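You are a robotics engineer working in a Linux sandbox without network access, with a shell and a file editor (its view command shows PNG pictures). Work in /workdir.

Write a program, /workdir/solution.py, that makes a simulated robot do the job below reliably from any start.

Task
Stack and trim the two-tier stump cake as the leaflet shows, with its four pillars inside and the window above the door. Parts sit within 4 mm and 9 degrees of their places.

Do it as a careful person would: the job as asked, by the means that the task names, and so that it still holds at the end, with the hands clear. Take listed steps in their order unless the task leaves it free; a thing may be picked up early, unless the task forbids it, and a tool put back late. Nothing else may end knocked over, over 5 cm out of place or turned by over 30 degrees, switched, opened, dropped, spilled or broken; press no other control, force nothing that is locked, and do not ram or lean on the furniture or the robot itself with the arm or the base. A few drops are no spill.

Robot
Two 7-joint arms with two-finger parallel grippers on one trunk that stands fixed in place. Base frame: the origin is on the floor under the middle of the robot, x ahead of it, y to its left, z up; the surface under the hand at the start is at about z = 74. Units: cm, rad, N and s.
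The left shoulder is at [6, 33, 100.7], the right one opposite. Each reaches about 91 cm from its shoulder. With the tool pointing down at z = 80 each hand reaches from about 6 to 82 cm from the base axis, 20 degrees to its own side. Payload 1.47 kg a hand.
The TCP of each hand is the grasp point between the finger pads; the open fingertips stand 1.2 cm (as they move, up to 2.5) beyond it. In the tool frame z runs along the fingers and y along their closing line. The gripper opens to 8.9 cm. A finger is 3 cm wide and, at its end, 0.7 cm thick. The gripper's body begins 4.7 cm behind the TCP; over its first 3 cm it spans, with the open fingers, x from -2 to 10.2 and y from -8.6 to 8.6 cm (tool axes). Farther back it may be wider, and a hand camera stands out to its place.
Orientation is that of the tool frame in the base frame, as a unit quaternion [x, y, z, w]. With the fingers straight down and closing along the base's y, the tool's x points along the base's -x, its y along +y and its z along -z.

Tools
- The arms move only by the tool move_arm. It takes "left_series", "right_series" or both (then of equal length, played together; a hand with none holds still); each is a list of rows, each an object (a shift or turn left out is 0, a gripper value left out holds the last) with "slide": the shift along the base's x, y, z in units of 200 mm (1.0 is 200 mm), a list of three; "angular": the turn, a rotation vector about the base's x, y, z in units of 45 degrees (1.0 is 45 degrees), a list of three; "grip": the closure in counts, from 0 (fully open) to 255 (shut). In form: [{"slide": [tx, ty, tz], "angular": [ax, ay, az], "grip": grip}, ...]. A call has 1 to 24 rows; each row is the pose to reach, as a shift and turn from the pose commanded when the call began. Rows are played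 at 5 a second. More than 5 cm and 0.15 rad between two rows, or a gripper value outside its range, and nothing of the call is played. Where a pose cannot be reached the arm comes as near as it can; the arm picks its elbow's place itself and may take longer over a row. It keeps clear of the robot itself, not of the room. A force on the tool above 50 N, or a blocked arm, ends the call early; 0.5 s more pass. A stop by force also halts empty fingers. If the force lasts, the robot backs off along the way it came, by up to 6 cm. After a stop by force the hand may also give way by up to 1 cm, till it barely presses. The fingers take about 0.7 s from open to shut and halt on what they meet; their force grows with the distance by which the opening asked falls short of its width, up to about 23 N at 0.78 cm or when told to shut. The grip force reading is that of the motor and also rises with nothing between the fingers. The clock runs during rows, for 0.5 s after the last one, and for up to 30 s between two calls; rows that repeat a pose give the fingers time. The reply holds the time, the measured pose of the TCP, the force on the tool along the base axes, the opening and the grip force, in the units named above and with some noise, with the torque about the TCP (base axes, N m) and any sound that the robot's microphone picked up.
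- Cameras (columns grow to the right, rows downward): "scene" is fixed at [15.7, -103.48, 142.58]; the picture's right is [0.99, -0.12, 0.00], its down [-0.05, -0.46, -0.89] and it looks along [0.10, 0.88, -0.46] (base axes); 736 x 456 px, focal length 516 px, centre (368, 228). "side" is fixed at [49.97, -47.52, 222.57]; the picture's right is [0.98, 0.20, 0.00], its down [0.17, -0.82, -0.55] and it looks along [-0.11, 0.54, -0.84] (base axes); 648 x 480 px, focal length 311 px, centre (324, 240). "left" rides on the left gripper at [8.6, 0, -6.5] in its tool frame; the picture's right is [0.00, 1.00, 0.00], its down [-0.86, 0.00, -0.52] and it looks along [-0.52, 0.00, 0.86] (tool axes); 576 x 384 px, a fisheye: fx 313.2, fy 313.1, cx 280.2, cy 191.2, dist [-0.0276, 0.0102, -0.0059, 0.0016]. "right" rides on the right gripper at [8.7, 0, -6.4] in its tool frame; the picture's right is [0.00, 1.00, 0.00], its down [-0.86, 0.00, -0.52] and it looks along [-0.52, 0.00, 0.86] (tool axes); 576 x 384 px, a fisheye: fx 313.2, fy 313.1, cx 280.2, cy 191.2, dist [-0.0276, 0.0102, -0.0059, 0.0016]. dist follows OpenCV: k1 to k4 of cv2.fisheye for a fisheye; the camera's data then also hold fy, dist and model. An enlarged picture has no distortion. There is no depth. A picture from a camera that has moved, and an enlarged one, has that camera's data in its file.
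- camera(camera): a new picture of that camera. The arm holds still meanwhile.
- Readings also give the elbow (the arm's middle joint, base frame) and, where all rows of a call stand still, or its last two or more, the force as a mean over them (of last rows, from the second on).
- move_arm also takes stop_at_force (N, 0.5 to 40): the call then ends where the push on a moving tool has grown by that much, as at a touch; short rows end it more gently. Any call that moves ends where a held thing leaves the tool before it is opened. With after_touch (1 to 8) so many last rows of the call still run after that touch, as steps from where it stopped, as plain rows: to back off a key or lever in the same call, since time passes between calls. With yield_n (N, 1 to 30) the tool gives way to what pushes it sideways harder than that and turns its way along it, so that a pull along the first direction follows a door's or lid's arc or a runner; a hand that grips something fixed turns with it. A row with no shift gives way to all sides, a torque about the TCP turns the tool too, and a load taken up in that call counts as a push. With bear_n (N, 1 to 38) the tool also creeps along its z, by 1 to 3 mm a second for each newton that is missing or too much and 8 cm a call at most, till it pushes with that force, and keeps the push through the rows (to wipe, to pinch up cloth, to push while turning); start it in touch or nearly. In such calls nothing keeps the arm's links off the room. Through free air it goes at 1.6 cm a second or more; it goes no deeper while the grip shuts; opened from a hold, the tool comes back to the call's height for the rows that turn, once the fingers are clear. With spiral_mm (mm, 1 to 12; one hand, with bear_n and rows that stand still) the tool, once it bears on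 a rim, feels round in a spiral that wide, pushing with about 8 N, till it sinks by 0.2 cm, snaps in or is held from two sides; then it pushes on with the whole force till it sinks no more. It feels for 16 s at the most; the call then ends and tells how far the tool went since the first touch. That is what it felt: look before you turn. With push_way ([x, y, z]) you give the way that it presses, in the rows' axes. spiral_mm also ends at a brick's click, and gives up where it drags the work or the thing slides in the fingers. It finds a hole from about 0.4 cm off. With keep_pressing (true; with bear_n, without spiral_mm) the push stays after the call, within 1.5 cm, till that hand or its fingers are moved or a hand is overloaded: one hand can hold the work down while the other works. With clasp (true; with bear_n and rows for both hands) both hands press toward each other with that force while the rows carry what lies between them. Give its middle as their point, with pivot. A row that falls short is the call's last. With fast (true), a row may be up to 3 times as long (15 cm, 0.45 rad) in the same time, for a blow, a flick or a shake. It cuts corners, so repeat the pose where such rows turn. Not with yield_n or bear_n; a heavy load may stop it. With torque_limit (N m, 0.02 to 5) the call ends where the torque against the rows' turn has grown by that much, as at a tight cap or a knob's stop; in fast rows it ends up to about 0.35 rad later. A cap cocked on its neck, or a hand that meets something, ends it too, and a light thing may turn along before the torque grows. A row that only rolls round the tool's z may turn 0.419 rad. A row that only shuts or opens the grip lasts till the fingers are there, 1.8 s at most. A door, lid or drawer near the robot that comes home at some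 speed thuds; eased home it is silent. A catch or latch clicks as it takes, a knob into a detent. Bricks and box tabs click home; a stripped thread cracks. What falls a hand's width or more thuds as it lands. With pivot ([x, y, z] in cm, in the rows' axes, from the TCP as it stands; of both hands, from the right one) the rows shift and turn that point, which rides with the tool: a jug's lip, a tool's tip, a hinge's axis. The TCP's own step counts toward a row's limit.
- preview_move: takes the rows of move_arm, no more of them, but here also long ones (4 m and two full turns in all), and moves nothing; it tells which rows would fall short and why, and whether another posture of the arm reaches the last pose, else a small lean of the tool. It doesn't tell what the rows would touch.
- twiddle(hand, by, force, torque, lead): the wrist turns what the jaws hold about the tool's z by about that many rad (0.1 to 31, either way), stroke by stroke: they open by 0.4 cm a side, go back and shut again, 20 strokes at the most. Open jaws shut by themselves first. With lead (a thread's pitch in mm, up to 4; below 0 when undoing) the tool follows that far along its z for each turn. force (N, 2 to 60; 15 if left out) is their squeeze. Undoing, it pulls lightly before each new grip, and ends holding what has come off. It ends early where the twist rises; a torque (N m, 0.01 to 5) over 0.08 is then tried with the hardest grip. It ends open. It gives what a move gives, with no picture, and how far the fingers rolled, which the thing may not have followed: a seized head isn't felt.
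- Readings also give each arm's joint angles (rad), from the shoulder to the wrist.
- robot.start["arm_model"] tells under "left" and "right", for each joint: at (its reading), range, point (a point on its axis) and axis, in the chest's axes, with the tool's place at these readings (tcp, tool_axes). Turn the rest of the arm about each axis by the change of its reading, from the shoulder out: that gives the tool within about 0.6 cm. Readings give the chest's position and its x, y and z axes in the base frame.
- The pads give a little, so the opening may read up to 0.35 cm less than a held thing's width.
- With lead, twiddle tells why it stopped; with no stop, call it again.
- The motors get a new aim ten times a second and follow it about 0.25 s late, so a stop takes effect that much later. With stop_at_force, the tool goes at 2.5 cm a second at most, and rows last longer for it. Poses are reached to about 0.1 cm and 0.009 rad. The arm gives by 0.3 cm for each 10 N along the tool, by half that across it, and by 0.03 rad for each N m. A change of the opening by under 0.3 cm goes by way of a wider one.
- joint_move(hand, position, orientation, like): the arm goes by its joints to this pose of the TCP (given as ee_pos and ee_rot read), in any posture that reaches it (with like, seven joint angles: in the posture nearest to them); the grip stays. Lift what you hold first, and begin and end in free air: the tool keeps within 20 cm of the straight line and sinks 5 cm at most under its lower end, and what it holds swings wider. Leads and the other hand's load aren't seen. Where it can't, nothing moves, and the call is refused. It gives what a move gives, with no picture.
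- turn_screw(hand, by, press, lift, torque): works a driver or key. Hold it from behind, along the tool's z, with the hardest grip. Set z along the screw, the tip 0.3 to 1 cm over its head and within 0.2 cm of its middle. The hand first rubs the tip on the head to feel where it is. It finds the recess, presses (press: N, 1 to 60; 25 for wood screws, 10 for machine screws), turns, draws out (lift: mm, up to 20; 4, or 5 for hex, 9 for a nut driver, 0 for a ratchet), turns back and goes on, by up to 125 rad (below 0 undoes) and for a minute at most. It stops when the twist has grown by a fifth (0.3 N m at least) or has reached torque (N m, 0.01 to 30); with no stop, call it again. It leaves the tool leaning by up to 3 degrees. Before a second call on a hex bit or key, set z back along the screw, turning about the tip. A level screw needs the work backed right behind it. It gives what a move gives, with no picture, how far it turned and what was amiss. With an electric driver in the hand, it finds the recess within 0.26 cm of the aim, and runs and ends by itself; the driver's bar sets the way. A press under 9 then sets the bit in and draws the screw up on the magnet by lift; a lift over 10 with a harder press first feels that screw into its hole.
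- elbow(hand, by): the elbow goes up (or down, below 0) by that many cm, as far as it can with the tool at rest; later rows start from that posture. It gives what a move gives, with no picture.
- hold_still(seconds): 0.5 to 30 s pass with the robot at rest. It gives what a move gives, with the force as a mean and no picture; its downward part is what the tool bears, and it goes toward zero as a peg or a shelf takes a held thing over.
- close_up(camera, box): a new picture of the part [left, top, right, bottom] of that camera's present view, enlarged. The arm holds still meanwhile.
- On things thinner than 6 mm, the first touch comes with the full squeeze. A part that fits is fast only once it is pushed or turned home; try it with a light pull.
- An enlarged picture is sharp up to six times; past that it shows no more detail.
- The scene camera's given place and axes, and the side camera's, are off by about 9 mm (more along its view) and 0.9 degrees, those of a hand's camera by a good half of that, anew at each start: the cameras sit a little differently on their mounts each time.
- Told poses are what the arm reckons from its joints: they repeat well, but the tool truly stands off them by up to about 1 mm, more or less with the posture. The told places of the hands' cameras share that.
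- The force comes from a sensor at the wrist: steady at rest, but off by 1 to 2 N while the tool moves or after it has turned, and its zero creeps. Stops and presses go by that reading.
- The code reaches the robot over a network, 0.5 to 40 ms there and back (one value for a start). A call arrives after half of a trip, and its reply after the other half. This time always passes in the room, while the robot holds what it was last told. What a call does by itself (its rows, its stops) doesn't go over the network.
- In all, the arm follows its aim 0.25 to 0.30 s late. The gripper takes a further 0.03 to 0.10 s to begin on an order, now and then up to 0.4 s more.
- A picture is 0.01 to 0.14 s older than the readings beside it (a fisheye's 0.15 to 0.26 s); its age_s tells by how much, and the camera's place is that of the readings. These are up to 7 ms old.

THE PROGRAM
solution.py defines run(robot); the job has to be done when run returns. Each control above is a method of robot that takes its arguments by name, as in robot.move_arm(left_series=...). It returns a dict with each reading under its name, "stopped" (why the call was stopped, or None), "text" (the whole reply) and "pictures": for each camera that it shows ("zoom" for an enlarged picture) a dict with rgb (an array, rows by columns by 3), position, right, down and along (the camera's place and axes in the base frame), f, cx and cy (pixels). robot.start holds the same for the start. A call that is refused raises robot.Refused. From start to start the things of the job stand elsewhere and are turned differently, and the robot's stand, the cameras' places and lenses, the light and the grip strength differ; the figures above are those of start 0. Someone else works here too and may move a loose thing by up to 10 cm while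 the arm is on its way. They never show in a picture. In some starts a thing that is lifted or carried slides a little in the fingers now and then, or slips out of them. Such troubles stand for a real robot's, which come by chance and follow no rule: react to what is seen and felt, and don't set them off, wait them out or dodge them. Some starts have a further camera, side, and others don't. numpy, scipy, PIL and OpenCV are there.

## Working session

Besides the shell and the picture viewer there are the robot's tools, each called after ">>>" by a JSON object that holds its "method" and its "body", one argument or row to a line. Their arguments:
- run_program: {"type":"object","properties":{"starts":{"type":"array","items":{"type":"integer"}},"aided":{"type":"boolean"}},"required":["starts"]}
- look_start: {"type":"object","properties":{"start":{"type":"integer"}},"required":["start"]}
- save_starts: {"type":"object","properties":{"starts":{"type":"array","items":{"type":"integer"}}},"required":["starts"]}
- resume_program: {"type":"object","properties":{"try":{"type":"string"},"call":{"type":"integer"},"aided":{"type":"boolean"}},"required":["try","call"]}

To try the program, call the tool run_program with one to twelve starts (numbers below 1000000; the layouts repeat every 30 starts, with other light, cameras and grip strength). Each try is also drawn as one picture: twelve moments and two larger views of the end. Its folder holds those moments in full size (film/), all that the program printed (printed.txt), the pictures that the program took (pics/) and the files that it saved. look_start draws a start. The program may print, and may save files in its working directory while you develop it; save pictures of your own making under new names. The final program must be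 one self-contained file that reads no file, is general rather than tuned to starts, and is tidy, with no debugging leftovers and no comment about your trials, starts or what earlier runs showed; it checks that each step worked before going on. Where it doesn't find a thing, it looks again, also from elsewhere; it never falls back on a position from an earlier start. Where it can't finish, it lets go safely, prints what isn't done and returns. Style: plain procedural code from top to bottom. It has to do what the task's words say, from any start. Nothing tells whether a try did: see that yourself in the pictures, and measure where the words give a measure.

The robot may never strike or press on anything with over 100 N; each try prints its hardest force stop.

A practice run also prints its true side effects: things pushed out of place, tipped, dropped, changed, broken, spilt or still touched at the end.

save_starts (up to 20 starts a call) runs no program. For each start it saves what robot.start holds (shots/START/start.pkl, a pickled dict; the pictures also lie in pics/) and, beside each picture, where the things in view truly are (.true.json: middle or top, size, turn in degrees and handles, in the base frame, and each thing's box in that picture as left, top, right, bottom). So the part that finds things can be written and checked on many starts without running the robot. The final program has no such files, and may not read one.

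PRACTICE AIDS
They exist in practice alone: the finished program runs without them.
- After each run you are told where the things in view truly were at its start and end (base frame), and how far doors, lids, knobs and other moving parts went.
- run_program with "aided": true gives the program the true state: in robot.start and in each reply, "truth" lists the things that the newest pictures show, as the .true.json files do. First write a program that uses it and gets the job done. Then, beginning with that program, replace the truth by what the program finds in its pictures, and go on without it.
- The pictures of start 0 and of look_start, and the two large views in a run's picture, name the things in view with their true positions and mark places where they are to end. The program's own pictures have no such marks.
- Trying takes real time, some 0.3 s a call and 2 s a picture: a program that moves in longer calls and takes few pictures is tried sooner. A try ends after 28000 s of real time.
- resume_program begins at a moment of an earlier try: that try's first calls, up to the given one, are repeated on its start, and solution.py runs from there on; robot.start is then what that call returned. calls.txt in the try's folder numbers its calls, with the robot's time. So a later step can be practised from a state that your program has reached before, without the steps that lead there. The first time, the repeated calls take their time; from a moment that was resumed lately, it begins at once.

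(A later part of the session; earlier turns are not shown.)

>>> {"method": "run_program", "body": {
  "starts": [200,201,202,203,204,205,206,207,208,209,210,211]
}}

```text
start 200: the program ran to its end; ended at 881 s after 540 calls; force stops 0; side effects: none; picture: runs/046_start200/film.png
truly, at the start (base frame, cm): large stump tier middle [57.5, 9.5, 79.1], turned -91.0 degrees; cake pillar middle [64.8, 50.9, 79.1], turned -90.0 degrees; cake pillar middle [64.9, 45.7, 79.1], turned -90.0 degrees; cake pillar middle [64.9, 40.5, 79.1], turned -90.0 degrees; cake pillar middle [64.9, 35.3, 79.1], turned -90.0 degrees; small stump tier middle [63.9, -20.4, 80.6], turned -86.0 degrees; beeswax candle middle [59.2, 46.0, 78.2], turned -90.0 degrees; beeswax candle middle [59.3, 42.0, 78.2], turned -90.0 degrees; beeswax candle middle [59.3, 38.0, 78.2], turned -90.0 degrees; marzipan toadstool middle [50.1, 47.3, 75.0], turned 16.0 degrees; marzipan toadstool middle [71.0, 35.9, 75.0], turned 1.0 degrees; marzipan shelf fungus middle [51.1, -10.9, 75.5], turned -81.0 degrees; marzipan shelf fungus middle [38.6, -18.2, 74.7], turned -92.0 degrees; marzipan shelf fungus middle [52.4, -19.8, 75.5], turned 110.0 degrees; marzipan fairy door middle [39.5, 11.2, 76.6], turned -134.0 degrees; marble door board middle [48.2, 35.0, 74.4], turned -90.0 degrees
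truly, at the end (base frame, cm): large stump tier middle [57.5, 9.5, 79.1], turned -91.0 degrees; cake pillar middle [61.6, 11.5, 79.8], turned -117.0 degrees; cake pillar middle [61.7, 7.4, 79.8], turned 164.0 degrees; cake pillar middle [57.4, 11.6, 79.8], turned -116.0 degrees; cake pillar middle [57.3, 7.4, 79.8], turned -80.0 degrees; small stump tier middle [59.5, 9.4, 87.0], turned -90.0 degrees; beeswax candle middle [58.1, 9.4, 92.4], turned -76.0 degrees; beeswax candle middle [60.0, 11.8, 92.4], turned -150.0 degrees; beeswax candle middle [60.0, 7.1, 92.4], turned -135.0 degrees; marzipan toadstool middle [51.8, 4.6, 85.1], turned 77.0 degrees; marzipan toadstool middle [52.1, 14.8, 85.1], turned 119.0 degrees; marzipan shelf fungus middle [53.9, 0.7, 78.2], turned -23.0 degrees; marzipan shelf fungus middle [50.8, 16.2, 80.4], turned -135.0 degrees; marzipan shelf fungus middle [50.6, 2.9, 81.0], turned -45.0 degrees; marzipan fairy door middle [48.2, 9.5, 77.8], turned -91.0 degrees; marble door board middle [48.2, 35.0, 74.4], turned -90.0 degrees
The cake is stacked and trimmed.

start 201: the program ran to its end; ended at 840 s after 518 calls; force stops 0; side effects: none; picture: runs/046_start201/film.png
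truly, at the start (base frame, cm): large stump tier middle [52.1, -4.0, 79.1], turned -95.0 degrees; cake pillar middle [63.0, 35.6, 79.1], turned -93.0 degrees; cake pillar middle [62.7, 30.4, 79.1], turned -93.0 degrees; cake pillar middle [62.5, 25.2, 79.1], turned -93.0 degrees; cake pillar middle [62.2, 20.0, 79.1], turned -93.0 degrees; small stump tier middle [55.8, -47.2, 77.6], turned -124.0 degrees; beeswax candle middle [57.2, 31.1, 78.2], turned -93.0 degrees; beeswax candle middle [57.0, 27.1, 78.2], turned -93.0 degrees; beeswax candle middle [56.7, 23.1, 78.2], turned -93.0 degrees; marzipan toadstool middle [52.4, 37.4, 75.0], turned 112.0 degrees; marzipan toadstool middle [33.9, -6.4, 75.0], turned 177.0 degrees; marzipan shelf fungus middle [35.1, -23.4, 75.0], turned 57.0 degrees; marzipan shelf fungus middle [48.7, -33.7, 75.3], turned 129.0 degrees; marzipan shelf fungus middle [37.4, -44.8, 75.5], turned 40.0 degrees; marzipan fairy door middle [33.7, 11.0, 76.6], turned 15.0 degrees; marble marzipan board middle [42.6, -33.8, 74.4], turned -91.0 degrees
truly, at the end (base frame, cm): large stump tier middle [52.1, -4.0, 79.1], turned -95.0 degrees; cake pillar middle [56.4, -2.2, 79.8], turned -125.0 degrees; cake pillar middle [56.1, -6.5, 79.8], turned 25.0 degrees; cake pillar middle [52.2, -1.8, 79.8], turned 160.0 degrees; cake pillar middle [51.9, -6.1, 79.8], turned -68.0 degrees; small stump tier middle [54.2, -4.2, 87.0], turned -95.0 degrees; beeswax candle middle [52.7, -4.0, 92.4], turned -124.0 degrees; beeswax candle middle [54.7, -1.7, 92.4], turned -140.0 degrees; beeswax candle middle [54.4, -6.5, 92.4], turned 130.0 degrees; marzipan toadstool middle [47.1, 1.5, 85.1], turned -9.0 degrees; marzipan toadstool middle [46.1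, -8.6, 85.1], turned 145.0 degrees; marzipan shelf fungus middle [44.9, -10.3, 81.0], turned -50.0 degrees; marzipan shelf fungus middle [47.8, -12.5, 78.2], turned -27.0 degrees; marzipan shelf fungus middle [46.0, 3.3, 80.4], turned -140.0 degrees; marzipan fairy door middle [42.8, -3.3, 77.8], turned -95.0 degrees; marble marzipan board middle [42.6, -33.8, 74.4], turned -91.0 degrees
The cake is stacked and trimmed.

start 202: the program ran to its end; ended at 891 s after 546 calls; force stops 0; side effects: none; picture: runs/046_start202/film.png
truly, at the start (base frame, cm): large stump tier middle [57.6, 5.7, 79.1], turned -90.0 degrees; cake pillar middle [66.0, 41.3, 79.1], turned -90.0 degrees; cake pillar middle [66.0, 36.1, 79.1], turned -90.0 degrees; cake pillar middle [66.0, 30.9, 79.1], turned -90.0 degrees; cake pillar middle [66.0, 25.7, 79.1], turned -90.0 degrees; small stump tier middle [68.5, -26.7, 80.6], turned -127.0 degrees; beeswax candle middle [60.4, 36.5, 78.2], turned -90.0 degrees; beeswax candle middle [60.4, 32.5, 78.2], turned -90.0 degrees; beeswax candle middle [60.4, 28.5, 78.2], turned -90.0 degrees; marzipan toadstool middle [72.8, 39.9, 75.0], turned -38.0 degrees; marzipan toadstool middle [46.9, 54.7, 75.0], turned 16.0 degrees; marzipan shelf fungus middle [38.8, -24.2, 74.7], turned -13.0 degrees; marzipan shelf fungus middle [53.2, -23.5, 75.5], turned -95.0 degrees; marzipan shelf fungus middle [38.8, -9.3, 74.7], turned -41.0 degrees; marzipan fairy door middle [53.5, 35.2, 77.4], turned 121.0 degrees; marble marzipan board middle [48.8, -26.0, 74.4], turned -91.0 degrees
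truly, at the end (base frame, cm): large stump tier middle [57.6, 5.7, 79.1], turned -90.0 degrees; cake pillar middle [61.7, 7.9, 79.8], turned -150.0 degrees; cake pillar middle [61.7, 3.6, 79.8], turned 167.0 degrees; cake pillar middle [57.5, 7.9, 79.8], turned -75.0 degrees; cake pillar middle [57.4, 3.7, 79.8], turned -158.0 degrees; small stump tier middle [59.6, 5.7, 87.0], turned -91.0 degrees; beeswax candle middle [58.3, 5.8, 92.4], turned -134.0 degrees; beeswax candle middle [60.1, 8.2, 92.4], turned -89.0 degrees; beeswax candle middle [60.0, 3.4, 92.4], turned -16.0 degrees; marzipan toadstool middle [52.2, 11.0, 85.1], turned 109.0 degrees; marzipan toadstool middle [51.9, 0.7, 85.1], turned 148.0 degrees; marzipan shelf fungus middle [50.9, -0.9, 81.0], turned -45.0 degrees; marzipan shelf fungus middle [53.9, -3.0, 78.2], turned -23.0 degrees; marzipan shelf fungus middle [51.0, 12.5, 80.4], turned -136.0 degrees; marzipan fairy door middle [48.3, 5.8, 77.8], turned -90.0 degrees
The cake is stacked and trimmed.

start 203: the program ran to its end; ended at 883 s after 531 calls; force stops 0; side effects: none; picture: runs/046_start203/film.png
truly, at the start (base frame, cm): large stump tier middle [54.8, -0.1, 79.1], turned -94.0 degrees; cake pillar middle [67.8, 36.3, 79.1], turned -89.0 degrees; cake pillar middle [67.9, 31.1, 79.1], turned -89.0 degrees; cake pillar middle [68.1, 25.9, 79.1], turned -89.0 degrees; cake pillar middle [68.2, 20.7, 79.1], turned -89.0 degrees; small stump tier middle [64.9, -30.6, 80.6], turned -108.0 degrees; beeswax candle middle [62.3, 31.3, 78.2], turned -89.0 degrees; beeswax candle middle [62.4, 27.3, 78.2], turned -89.0 degrees; beeswax candle middle [62.5, 23.3, 78.2], turned -89.0 degrees; marzipan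 toadstool middle [45.8, 26.7, 75.8], turned 109.0 degrees; marzipan toadstool middle [73.0, 29.7, 75.5], turned 70.0 degrees; marzipan shelf fungus middle [40.2, -43.8, 75.0], turned 113.0 degrees; marzipan shelf fungus middle [50.5, -31.0, 75.5], turned -59.0 degrees; marzipan shelf fungus middle [50.7, -47.0, 75.0], turned 22.0 degrees; marzipan fairy door middle [48.3, 38.6, 76.6], turned 91.0 degrees; marble door board middle [47.8, 25.4, 74.4], turned -113.0 degrees
truly, at the end (base frame, cm): large stump tier middle [54.8, -0.1, 79.1], turned -94.0 degrees; cake pillar middle [59.1, 1.7, 79.8], turned -124.0 degrees; cake pillar middle [58.7, -2.5, 79.8], turned -34.0 degrees; cake pillar middle [54.9, 2.1, 79.8], turned -155.0 degrees; cake pillar middle [54.6, -2.2, 79.8], turned -126.0 degrees; small stump tier middle [56.8, -0.3, 87.0], turned -95.0 degrees; beeswax candle middle [55.5, -0.1, 92.4], turned -66.0 degrees; beeswax candle middle [57.4, 2.0, 92.4], turned 24.0 degrees; beeswax candle middle [57.0, -2.7, 92.4], turned 40.0 degrees; marzipan toadstool middle [48.7, -4.7, 85.1], turned 144.0 degrees; marzipan toadstool middle [49.6, 5.5, 85.1], turned 85.0 degrees; marzipan shelf fungus middle [48.6, 7.1, 80.4], turned -139.0 degrees; marzipan shelf fungus middle [50.5, -8.6, 78.2], turned -27.0 degrees; marzipan shelf fungus middle [47.6, -6.3, 81.0], turned -49.0 degrees; marzipan fairy door middle [45.5, 0.6, 77.8], turned -94.0 degrees; marble marzipan board middle [47.1, -33.2, 74.4], turned -86.0 degrees
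The cake is stacked and trimmed.

start 204: the program ran to its end; ended at 1010 s after 593 calls; force stops 0; side effects: none; picture: runs/046_start204/film.png
truly, at the start (base frame, cm): large stump tier middle [60.8, -5.6, 79.1], turned -88.0 degrees; cake pillar middle [70.8, 34.1, 79.1], turned -92.0 degrees; cake pillar middle [70.6, 28.9, 79.1], turned -92.0 degrees; cake pillar middle [70.5, 23.7, 79.1], turned -92.0 degrees; cake pillar middle [70.3, 18.5, 79.1], turned -92.0 degrees; small stump tier middle [67.1, -35.1, 80.6], turned -82.0 degrees; beeswax candle middle [65.1, 29.4, 78.2], turned -92.0 degrees; beeswax candle middle [64.9, 25.4, 78.2], turned -92.0 degrees; beeswax candle middle [64.8, 21.4, 78.2], turned -92.0 degrees; marzipan toadstool middle [83.1, 20.1, 75.0], turned 6.0 degrees; marzipan toadstool middle [49.3, 16.1, 75.4], turned -45.0 degrees; marzipan shelf fungus middle [54.6, -25.8, 75.5], turned 153.0 degrees; marzipan shelf fungus middle [69.3, -50.0, 74.7], turned -20.0 degrees; marzipan shelf fungus middle [51.0, -53.9, 74.7], turned -151.0 degrees; marzipan fairy door middle [56.5, 12.7, 75.9], turned 170.0 degrees; marble marzipan board middle [51.0, -33.2, 74.4], turned -87.0 degrees
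truly, at the end (base frame, cm): large stump tier middle [60.8, -5.6, 79.1], turned -88.0 degrees; cake pillar middle [60.8, -7.8, 79.8], turned -31.0 degrees; cake pillar middle [64.8, -3.3, 79.8], turned -118.0 degrees; cake pillar middle [65.0, -7.6, 79.8], turned -118.0 degrees; cake pillar middle [60.6, -3.5, 79.8], turned -129.0 degrees; small stump tier middle [62.9, -5.6, 87.0], turned -86.0 degrees; beeswax candle middle [61.5, -5.7, 92.4], turned -5.0 degrees; beeswax candle middle [63.1, -3.1, 92.4], turned -56.0 degrees; beeswax candle middle [63.5, -7.9, 92.4], turned -116.0 degrees; marzipan toadstool middle [55.1, -0.7, 85.1], turned 123.0 degrees; marzipan toadstool middle [55.3, -10.9, 85.1], turned 126.0 degrees; marzipan shelf fungus middle [53.8, 0.9, 80.4], turned -133.0 degrees; marzipan shelf fungus middle [57.6, -14.6, 78.2], turned -20.0 degrees; marzipan shelf fungus middle [54.4, -12.7, 81.0], turned -43.0 degrees; marzipan fairy door middle [51.5, -6.1, 77.8], turned -88.0 degrees
The cake is stacked and trimmed.

start 205: the program ran to its end; ended at 963 s after 575 calls; force stops 0; side effects: none; picture: runs/046_start205/film.png
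truly, at the start (base frame, cm): large stump tier middle [62.8, 10.3, 79.1], turned -97.0 degrees; cake pillar middle [71.0, 46.3, 79.1], turned -90.0 degrees; cake pillar middle [71.0, 41.1, 79.1], turned -90.0 degrees; cake pillar middle [71.0, 35.9, 79.1], turned -90.0 degrees; cake pillar middle [71.0, 30.7, 79.1], turned -90.0 degrees; small stump tier middle [67.0, -13.3, 80.6], turned -102.0 degrees; beeswax candle middle [65.4, 41.5, 78.2], turned -90.0 degrees; beeswax candle middle [65.4, 37.5, 78.2], turned -90.0 degrees; beeswax candle middle [65.4, 33.5, 78.2], turned -90.0 degrees; marzipan toadstool middle [78.0, 33.3, 75.0], turned 140.0 degrees; marzipan toadstool middle [49.0, 44.4, 75.0], turned 125.0 degrees; marzipan shelf fungus middle [66.9, -31.4, 74.7], turned -169.0 degrees; marzipan shelf fungus middle [51.5, -31.4, 75.5], turned -16.0 degrees; marzipan shelf fungus middle [43.9, -12.3, 74.7], turned -75.0 degrees; marzipan fairy door middle [87.7, 41.5, 76.6], turned 56.0 degrees; marble door board middle [53.2, 35.0, 74.4], turned -90.0 degrees
truly, at the end (base frame, cm): large stump tier middle [62.7, 10.2, 79.1], turned -97.0 degrees; cake pillar middle [67.1, 11.8, 79.8], turned -101.0 degrees; cake pillar middle [66.6, 7.7, 79.8], turned -115.0 degrees; cake pillar middle [62.9, 12.3, 79.8], turned 138.0 degrees; cake pillar middle [62.5, 8.2, 79.8], turned 146.0 degrees; small stump tier middle [64.7, 10.0, 87.0], turned -97.0 degrees; beeswax candle middle [63.4, 10.2, 92.4], turned -66.0 degrees; beeswax candle middle [65.4, 12.3, 92.4], turned -96.0 degrees; beeswax candle middle [64.8, 7.6, 92.4], turned 8.0 degrees; marzipan toadstool middle [57.9, 16.1, 85.1], turned 70.0 degrees; marzipan toadstool middle [56.5, 5.9,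 85.1], turned 158.0 degrees; marzipan shelf fungus middle [55.2, 4.4, 81.0], turned -52.0 degrees; marzipan shelf fungus middle [58.1, 2.0, 78.2], turned -29.0 degrees; marzipan shelf fungus middle [56.9, 17.8, 80.4], turned -142.0 degrees; marzipan fairy door middle [53.4, 11.4, 77.8], turned -97.0 degrees
The cake is stacked and trimmed.

start 206: the program ran to its end; ended at 922 s after 567 calls; force stops 0; side effects: none; picture: runs/046_start206/film.png
truly, at the start (base frame, cm): large stump tier middle [43.8, -8.0, 79.1], turned -2.0 degrees; cake pillar middle [56.0, 26.3, 79.1], turned -90.0 degrees; cake pillar middle [56.0, 21.1, 79.1], turned -90.0 degrees; cake pillar middle [56.0, 15.9, 79.1], turned -90.0 degrees; cake pillar middle [56.0, 10.7, 79.1], turned -90.0 degrees; small stump tier middle [55.7, -53.3, 77.6], turned 168.0 degrees; beeswax candle middle [50.4, 21.5, 78.2], turned -90.0 degrees; beeswax candle middle [50.4, 17.5, 78.2], turned -90.0 degrees; beeswax candle middle [50.4, 13.5, 78.2], turned -90.0 degrees; marzipan toadstool middle [68.3, 25.2, 75.0], turned -114.0 degrees; marzipan toadstool middle [49.0, 37.3, 75.0], turned 84.0 degrees; marzipan shelf fungus middle [36.5, -39.6, 75.5], turned 92.0 degrees; marzipan shelf fungus middle [28.5, -37.1, 74.7], turned -76.0 degrees; marzipan shelf fungus middle [26.6, -45.6, 74.7], turned 157.0 degrees; marzipan fairy door middle [42.9, 24.7, 76.6], turned 110.0 degrees; marble door board middle [38.2, 15.0, 74.4], turned -90.0 degrees
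truly, at the end (base frame, cm): large stump tier middle [43.8, -8.0, 79.1], turned -2.0 degrees; cake pillar middle [41.9, -3.8, 79.8], turned -128.0 degrees; cake pillar middle [46.0, -3.9, 79.8], turned -162.0 degrees; cake pillar middle [41.7, -8.0, 79.8], turned -150.0 degrees; cake pillar middle [45.9, -8.1, 79.8], turned -162.0 degrees; small stump tier middle [43.9, -6.0, 87.0], turned -2.0 degrees; beeswax candle middle [43.9, -7.4, 92.4], turned 148.0 degrees; beeswax candle middle [41.5, -5.5, 92.4], turned 133.0 degrees; beeswax candle middle [46.3, -5.7, 92.4], turned 28.0 degrees; marzipan toadstool middle [38.5, -13.4, 85.1], turned 73.0 degrees; marzipan toadstool middle [48.6, -13.9, 85.1], turned 135.0 degrees; marzipan shelf fungus middle [52.5, -11.9, 78.2], turned 66.0 degrees; marzipan shelf fungus middle [36.9, -14.5, 80.4], turned -47.0 degrees; marzipan shelf fungus middle [50.4, -14.9, 81.0], turned 43.0 degrees; marzipan fairy door middle [43.5, -17.3, 77.8], turned -1.0 degrees; marble marzipan board middle [37.2, -38.5, 74.4], turned -90.0 degrees
The cake is stacked and trimmed.

start 207: the program ran to its end; ended at 960 s after 587 calls; force stops 0; side effects: none; picture: runs/046_start207/film.png
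truly, at the start (base frame, cm): large stump tier middle [50.0, 6.4, 79.1], turned -89.0 degrees; cake pillar middle [58.0, 44.2, 79.1], turned -104.0 degrees; cake pillar middle [56.7, 39.2, 79.1], turned -104.0 degrees; cake pillar middle [55.4, 34.1, 79.1], turned -104.0 degrees; cake pillar middle [54.1, 29.1, 79.1], turned -104.0 degrees; small stump tier middle [58.8, -24.7, 80.6], turned -78.0 degrees; beeswax candle middle [51.4, 40.9, 78.2], turned -104.0 degrees; beeswax candle middle [50.4, 37.1, 78.2], turned -104.0 degrees; beeswax candle middle [49.4, 33.2, 78.2], turned -104.0 degrees; marzipan toadstool middle [40.8, 48.4, 75.0], turned 18.0 degrees; marzipan toadstool middle [31.5, 9.5, 75.0], turned 168.0 degrees; marzipan shelf fungus middle [28.6, -23.8, 74.7], turned 12.0 degrees; marzipan shelf fungus middle [42.2, -27.0, 75.5], turned 49.0 degrees; marzipan shelf fungus middle [34.2, -34.2, 75.5], turned 96.0 degrees; marzipan fairy door middle [28.8, 30.7, 76.6], turned -55.0 degrees; pillar block middle [53.4, 37.3, 75.4], turned -104.0 degrees
truly, at the end (base frame, cm): large stump tier middle [50.0, 6.4, 79.1], turned -89.0 degrees; cake pillar middle [54.0, 8.6, 79.8], turned -124.0 degrees; cake pillar middle [54.1, 4.4, 79.8], turned -110.0 degrees; cake pillar middle [49.8, 8.5, 79.8], turned -113.0 degrees; cake pillar middle [50.0, 4.2, 79.8], turned 160.0 degrees; small stump tier middle [52.0, 6.4, 87.0], turned -89.0 degrees; beeswax candle middle [50.6, 6.4, 92.4], turned -89.0 degrees; beeswax candle middle [52.4, 8.8, 92.4], turned -119.0 degrees; beeswax candle middle [52.5, 4.0, 92.4], turned 136.0 degrees; marzipan toadstool middle [44.4, 11.6, 85.1], turned -13.0 degrees; marzipan toadstool middle [44.3, 1.3, 85.1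], turned 91.0 degrees; marzipan shelf fungus middle [43.2, 13.0, 80.4], turned -134.0 degrees; marzipan shelf fungus middle [46.5, -2.5, 78.2], turned -22.0 degrees; marzipan shelf fungus middle [43.3, -0.4, 81.0], turned -44.0 degrees; marzipan fairy door middle [40.7, 6.2, 77.8], turned -89.0 degrees; marble door board middle [38.2, 30.0, 74.4], turned -90.0 degrees
The cake is stacked and trimmed.

start 208: the program ran to its end; ended at 934 s after 572 calls; force stops 0; side effects: none; picture: runs/046_start208/film.png
truly, at the start (base frame, cm): large stump tier middle [56.8, -8.8, 79.1], turned -85.0 degrees; cake pillar middle [70.5, 28.0, 79.1], turned -89.0 degrees; cake pillar middle [70.6, 22.8, 79.1], turned -89.0 degrees; cake pillar middle [70.7, 17.6, 79.1], turned -89.0 degrees; cake pillar middle [70.8, 12.4, 79.1], turned -89.0 degrees; small stump tier middle [49.0, -53.9, 77.6], turned 156.0 degrees; beeswax candle middle [65.0, 23.1, 78.2], turned -89.0 degrees; beeswax candle middle [65.1, 19.1, 78.2], turned -89.0 degrees; beeswax candle middle [65.2, 15.1, 78.2], turned -89.0 degrees; marzipan toadstool middle [58.2, 32.8, 75.0], turned 13.0 degrees; marzipan toadstool middle [54.5, 13.8, 75.0], turned -162.0 degrees; marzipan shelf fungus middle [77.7, -38.1, 74.7], turned 152.0 degrees; marzipan shelf fungus middle [43.7, -29.0, 75.5], turned -38.0 degrees; marzipan shelf fungus middle [39.4, -37.9, 74.7], turned 0.0 degrees; marzipan fairy door middle [46.6, 28.3, 76.6], turned 80.0 degrees; marble door board middle [46.3, 16.3, 74.4], turned -109.0 degrees
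truly, at the end (base frame, cm): large stump tier middle [56.8, -8.8, 79.1], turned -85.0 degrees; cake pillar middle [60.7, -6.4, 79.8], turned 125.0 degrees; cake pillar middle [61.0, -10.5, 79.8], turned -131.0 degrees; cake pillar middle [56.5, -6.8, 79.8], turned -118.0 degrees; cake pillar middle [56.9, -10.9, 79.8], turned -107.0 degrees; small stump tier middle [58.8, -8.6, 87.0], turned -84.0 degrees; beeswax candle middle [57.4, -8.8, 92.4], turned 125.0 degrees; beeswax candle middle [59.0, -6.2, 92.4], turned 96.0 degrees; beeswax candle middle [59.4, -11.0, 92.4], turned -113.0 degrees; marzipan toadstool middle [51.4, -14.2, 85.1], turned 124.0 degrees; marzipan toadstool middle [50.9, -4.0, 85.1], turned -29.0 degrees; marzipan shelf fungus middle [54.0, -17.8, 78.2], turned -18.0 degrees; marzipan shelf fungus middle [50.6, -16.0, 81.0], turned -40.0 degrees; marzipan shelf fungus middle [49.4, -2.7, 80.4], turned -130.0 degrees; marzipan fairy door middle [47.5, -9.5, 77.8], turned -85.0 degrees; marble marzipan board middle [47.2, -38.5, 74.4], turned -90.0 degrees
The cake is stacked and trimmed.

start 209: the program ran to its end; ended at 847 s after 523 calls; force stops 0; side effects: none; picture: runs/046_start209/film.png
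truly, at the start (base frame, cm): large stump tier middle [46.4, -9.8, 79.1], turned -84.0 degrees; cake pillar middle [53.9, 28.8, 79.1], turned -85.0 degrees; cake pillar middle [54.3, 23.6, 79.1], turned -85.0 degrees; cake pillar middle [54.7, 18.4, 79.1], turned -85.0 degrees; cake pillar middle [55.1, 13.2, 79.1], turned -85.0 degrees; small stump tier middle [55.9, -42.1, 80.6], turned -94.0 degrees; beeswax candle middle [48.7, 23.6, 78.2], turned -85.0 degrees; beeswax candle middle [49.0, 19.6, 78.2], turned -85.0 degrees; beeswax candle middle [49.3, 15.6, 78.2], turned -85.0 degrees; marzipan toadstool middle [31.4, 26.9, 75.0], turned 29.0 degrees; marzipan toadstool middle [35.5, 15.0, 75.8], turned -4.0 degrees; marzipan shelf fungus middle [43.1, -31.3, 75.5], turned -1.0 degrees; marzipan shelf fungus middle [34.4, -50.0, 75.0], turned 68.0 degrees; marzipan shelf fungus middle [28.2, -28.6, 74.7], turned 178.0 degrees; marzipan fairy door middle [68.7, 20.6, 76.6], turned -42.0 degrees; pillar block middle [51.7, 20.8, 75.4], turned -85.0 degrees
truly, at the end (base frame, cm): large stump tier middle [46.4, -9.8, 79.1], turned -84.0 degrees; cake pillar middle [50.2, -7.4, 79.8], turned -142.0 degrees; cake pillar middle [50.6, -11.6, 79.8], turned -145.0 degrees; cake pillar middle [46.1, -7.7, 79.8], turned -65.0 degrees; cake pillar middle [46.4, -11.9, 79.8], turned -144.0 degrees; small stump tier middle [48.3, -9.6, 87.0], turned -85.0 degrees; beeswax candle middle [47.0, -9.8, 92.4], turned 65.0 degrees; beeswax candle middle [48.6, -7.2, 92.4], turned 65.0 degrees; beeswax candle middle [48.9, -11.9, 92.4], turned -174.0 degrees; marzipan toadstool middle [40.3, -5.2, 85.1], turned 50.0 degrees; marzipan toadstool middle [41.1, -15.3,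 85.1], turned 80.0 degrees; marzipan shelf fungus middle [43.7, -18.9, 78.2], turned -17.0 degrees; marzipan shelf fungus middle [40.4, -17.2, 81.0], turned -39.0 degrees; marzipan shelf fungus middle [39.0, -3.8, 80.4], turned -129.0 degrees; marzipan fairy door middle [37.1, -10.8, 77.8], turned -84.0 degrees; marble marzipan board middle [40.8, -41.1, 74.4], turned -86.0 degrees
The cake is stacked and trimmed.

start 210: the program ran to its end; ended at 844 s after 511 calls; force stops 0; side effects: none; picture: runs/046_start210/film.png
truly, at the start (base frame, cm): large stump tier middle [54.8, 4.3, 79.1], turned -176.0 degrees; cake pillar middle [68.6, 39.9, 79.1], turned -83.0 degrees; cake pillar middle [69.3, 34.7, 79.1], turned -83.0 degrees; cake pillar middle [69.9, 29.6, 79.1], turned -83.0 degrees; cake pillar middle [70.6, 24.4, 79.1], turned -83.0 degrees; small stump tier middle [66.3, -20.3, 80.6], turned -86.0 degrees; beeswax candle middle [63.7, 34.4, 78.2], turned -83.0 degrees; beeswax candle middle [64.2, 30.4, 78.2], turned -83.0 degrees; beeswax candle middle [64.7, 26.5, 78.2], turned -83.0 degrees; marzipan toadstool middle [67.6, 50.0, 75.0], turned 49.0 degrees; marzipan toadstool middle [49.6, 40.0, 75.0], turned 96.0 degrees; marzipan shelf fungus middle [62.4, -35.1, 74.7], turned 160.0 degrees; marzipan shelf fungus middle [52.6, -17.9, 75.5], turned -52.0 degrees; marzipan shelf fungus middle [42.4, -40.1, 74.7], turned -146.0 degrees; marzipan fairy door middle [51.0, 23.2, 77.0], turned 69.0 degrees; marble door board middle [48.2, 30.0, 74.4], turned -90.0 degrees
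truly, at the end (base frame, cm): large stump tier middle [54.8, 4.3, 79.1], turned -176.0 degrees; cake pillar middle [57.2, 0.3, 79.8], turned -132.0 degrees; cake pillar middle [53.0, 0.0, 79.8], turned 148.0 degrees; cake pillar middle [56.9, 4.5, 79.8], turned -124.0 degrees; cake pillar middle [52.7, 4.2, 79.8], turned 116.0 degrees; small stump tier middle [55.0, 2.2, 87.0], turned -176.0 degrees; beeswax candle middle [55.0, 3.6, 92.4], turned -145.0 degrees; beeswax candle middle [57.5, 1.9, 92.4], turned -174.0 degrees; beeswax candle middle [52.7, 1.6, 92.4], turned -77.0 degrees; marzipan toadstool middle [49.4, 9.7, 85.1], turned 15.0 degrees; marzipan toadstool middle [59.5, 10.2, 85.1], turned -144.0 degrees; marzipan shelf fungus middle [45.8, 7.2, 78.2], turned -108.0 degrees; marzipan shelf fungus middle [47.6, 10.5, 81.0], turned -131.0 degrees; marzipan fairy door middle [54.1, 13.6, 77.8], turned -176.0 degrees
The cake is stacked and trimmed.

start 211: the program ran to its end; ended at 1013 s after 611 calls; force stops 0; side effects: none; picture: runs/046_start211/film.png
truly, at the start (base frame, cm): large stump tier middle [46.5, -5.0, 79.1], turned -92.0 degrees; cake pillar middle [59.3, 31.3, 79.1], turned -88.0 degrees; cake pillar middle [59.5, 26.1, 79.1], turned -88.0 degrees; cake pillar middle [59.6, 20.9, 79.1], turned -88.0 degrees; cake pillar middle [59.8, 15.7, 79.1], turned -88.0 degrees; small stump tier middle [50.9, -36.1, 80.6], turned -88.0 degrees; beeswax candle middle [53.9, 26.3, 78.2], turned -88.0 degrees; beeswax candle middle [54.0, 22.3, 78.2], turned -88.0 degrees; beeswax candle middle [54.1, 18.3, 78.2], turned -88.0 degrees; marzipan toadstool middle [30.6, 14.4, 75.0], turned -157.0 degrees;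 marzipan toadstool middle [45.9, 37.7, 75.0], turned 122.0 degrees; marzipan shelf fungus middle [35.5, -32.6, 75.5], turned 176.0 degrees; marzipan shelf fungus middle [27.8, -41.1, 74.7], turned -78.0 degrees; marzipan shelf fungus middle [38.4, -51.9, 74.7], turned -147.0 degrees; marzipan fairy door middle [40.7, 29.1, 76.6], turned -159.0 degrees; marble door board middle [38.2, 20.0, 74.4], turned -90.0 degrees
truly, at the end (base frame, cm): large stump tier middle [46.5, -5.0, 79.1], turned -92.0 degrees; cake pillar middle [50.6, -3.0, 79.8], turned 151.0 degrees; cake pillar middle [50.5, -7.3, 79.8], turned 83.0 degrees; cake pillar middle [46.5, -2.9, 79.8], turned 88.0 degrees; cake pillar middle [46.3, -7.1, 79.8], turned 35.0 degrees; small stump tier middle [48.5, -5.1, 87.0], turned -92.0 degrees; beeswax candle middle [47.0, -5.1, 92.4], turned -18.0 degrees; beeswax candle middle [48.9, -2.8, 92.4], turned 28.0 degrees; beeswax candle middle [48.8, -7.5, 92.4], turned -76.0 degrees; marzipan toadstool middle [40.6, -9.7, 85.1], turned 47.0 degrees; marzipan toadstool middle [41.1, 0.4, 85.1], turned 102.0 degrees; marzipan shelf fungus middle [39.5, -11.5, 81.0], turned -47.0 degrees; marzipan shelf fungus middle [40.0, 2.0, 80.4], turned -137.0 degrees; marzipan shelf fungus middle [42.5, -13.7, 78.2], turned -25.0 degrees; marzipan fairy door middle [37.1, -4.7, 77.8], turned -92.0 degrees; marble marzipan board middle [39.1, -32.4, 74.4], turned -91.0 degrees
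The cake is stacked and trimmed.
```

```bash
cd /workdir; ls runs/046_start210 runs/046_start210/film; ls runs/046_start210/pics | tail -5; cat dev/fin.py; grep -il "thud" runs/046_*/calls.txt; head -3 runs/046_start210/calls.txt | cut -c1-200
```

```text
runs/046_start210:
calls.txt
film
film.png
pics
printed.txt
solution.py

runs/046_start210/film:
00_0s.png
01_25s.png
02_62s.png
03_102s.png
04_149s.png
05_194s.png
06_278s.png
07_348s.png
08_482s.png
09_599s.png
10_785s.png
11_844s.png
547_zoom.png
549_zoom.json
549_zoom.png
558_zoom.json
558_zoom.png
# fin.py GLOB : last true pose seen of each seated part, against its nominal place on the true cake
from dl import *
MID={'door':('door',(0,0,-.1)),'fungus':('fungus',(0,-.125,.15)),'toadstool':('toadstool',(0,0,.92)),'pillar':('pillar',(0,0,4.575)),'tier':('small',(0,0,2.65)),'candle':('candle',(0,0,3.75))}
seats=[("pillar",shift(x,y,-9.0)) for x,y in PILLAR_HOLES]+[("tier",TIER_SEAT),("door",DOOR_SLOT@shift(z=-.1))]+[("fungus",s) for s in FUNGUS_SLOTS]+[("toadstool",shift(x,y)) for x,y in TOADSTOOL_HOLES]+[("candle",TIER_SEAT@shift(x,y,TIER_HEIGHT-2)) for x,y in CANDLE_HOLES]
R={}
for run in sorted(sum((glob.glob('/workdir/runs/%s*'%g) for g in sys.argv[1:]),[])):
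    calls,_=pickle.load(open(run+'/calls.pkl','rb')); last={}; cake=None
    for c,kw,r in calls:
        if isinstance(r,tuple) or c not in('camera','close_up'): continue
        T=r['truth']; T=T['things'] if isinstance(T,dict) else T
        for t in T:
            if 'large' in t['name']: cake=shift(*t['centre'])@shift(z=5.1)@turn(z=t['yaw'])
        for k,(kind,s) in enumerate(seats if cake is not None else ()):
            P=cake@s; m=apply(P,MID[kind][1])
            for t in T:
                if MID[kind][0] in t['name'] and 'board' not in t['name'] and norm(m-t['centre'])<1.5:
                    last[k]=np.r_[(t['centre']-m)@P[:3,:3],(t['yaw']-heading_of(P)+180)%360-180 if kind in('tier','door','fungus') else 0,min(t['tilt'],180-t['tilt'])]
    for k,v in last.items():
        R.setdefault(k,[]).append(v)
        if norm(v[:3])>.27 or abs(v[3])>3 or v[4]>4: print(os.path.basename(run),k,seats[k][0],v)
    if len(last)<14: print(os.path.basename(run),'only',len(last))
for k,v in sorted(R.items()): v=np.array(v); print(k,seats[k][0],len(v),v.mean(0).round(2),v.std(0).round(2),'max',norm(v[:,:3],axis=1).max().round(2))
1 2.7 s joint_move
2 3.9 s move_arm
3 6.0 s move_arm
```

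View /workdir/runs/046_start210/film.png

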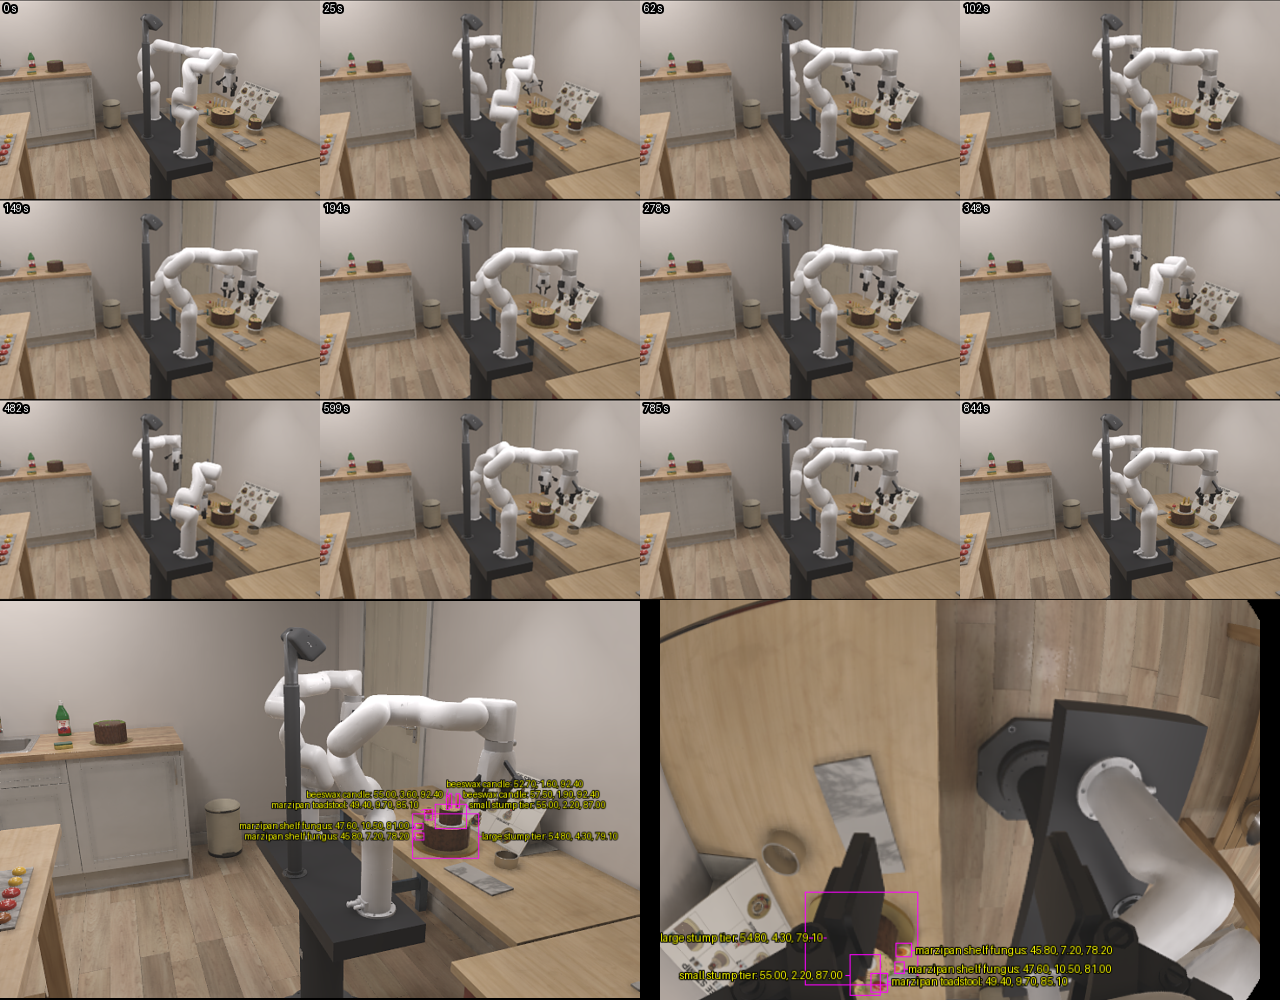

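```bash
cd /workdir; cat dev/pv.py; ls runs/046_start210/pics/*.png | sed 's/.*\///' | tail -42 | tr '\n' ' '
```

```text
# pv.py RUN A B [cols] [px] : montage of the raw pictures of a run
import sys,glob,os,cv2,numpy as np
run=sorted(glob.glob('/workdir/runs/%s*'%sys.argv[1]))[0]; a,b=int(sys.argv[2]),int(sys.argv[3]); cols=int(sys.argv[4]) if len(sys.argv)>4 else 7; px=int(sys.argv[5]) if len(sys.argv)>5 else 180
F=sorted((int(os.path.basename(f).split('_')[0]),f) for f in glob.glob(run+'/pics/*.png')); ims=[]
for n,f in F:
    if a<=n<=b:
        im=cv2.resize(cv2.imread(f),(px,px),interpolation=cv2.INTER_AREA); cv2.putText(im,str(n),(2,14),0,.5,(0,255,255),1); ims.append(im)
while len(ims)%cols: ims.append(ims[0]*0)
cv2.imwrite('/workdir/pics/m1.png',np.vstack([np.hstack(ims[i:i+cols]) for i in range(0,len(ims),cols)]))
315_zoom.png 318_zoom.png 323_zoom.png 332_zoom.png 336_zoom.png 344_zoom.png 349_zoom.png 352_zoom.png 358_zoom.png 367_zoom.png 370_zoom.png 379_zoom.png 384_zoom.png 387_zoom.png 397_zoom.png 408_zoom.png 411_zoom.png 419_zoom.png 422_zoom.png 425_zoom.png 429_zoom.png 438_zoom.png 441_zoom.png 450_zoom.png 454_zoom.png 457_zoom.png 461_zoom.png 471_zoom.png 474_zoom.png 482_zoom.png 486_zoom.png 497_zoom.png 499_zoom.png 507_zoom.png 511_zoom.png 521_zoom.png 526_zoom.png 534_zoom.png 538_zoom.png 547_zoom.png 549_zoom.png 558_zoom.png 
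```

```bash
cd /workdir; python dev/pv.py 046_start210 379 560 7 180
```

```text
(no output)
```

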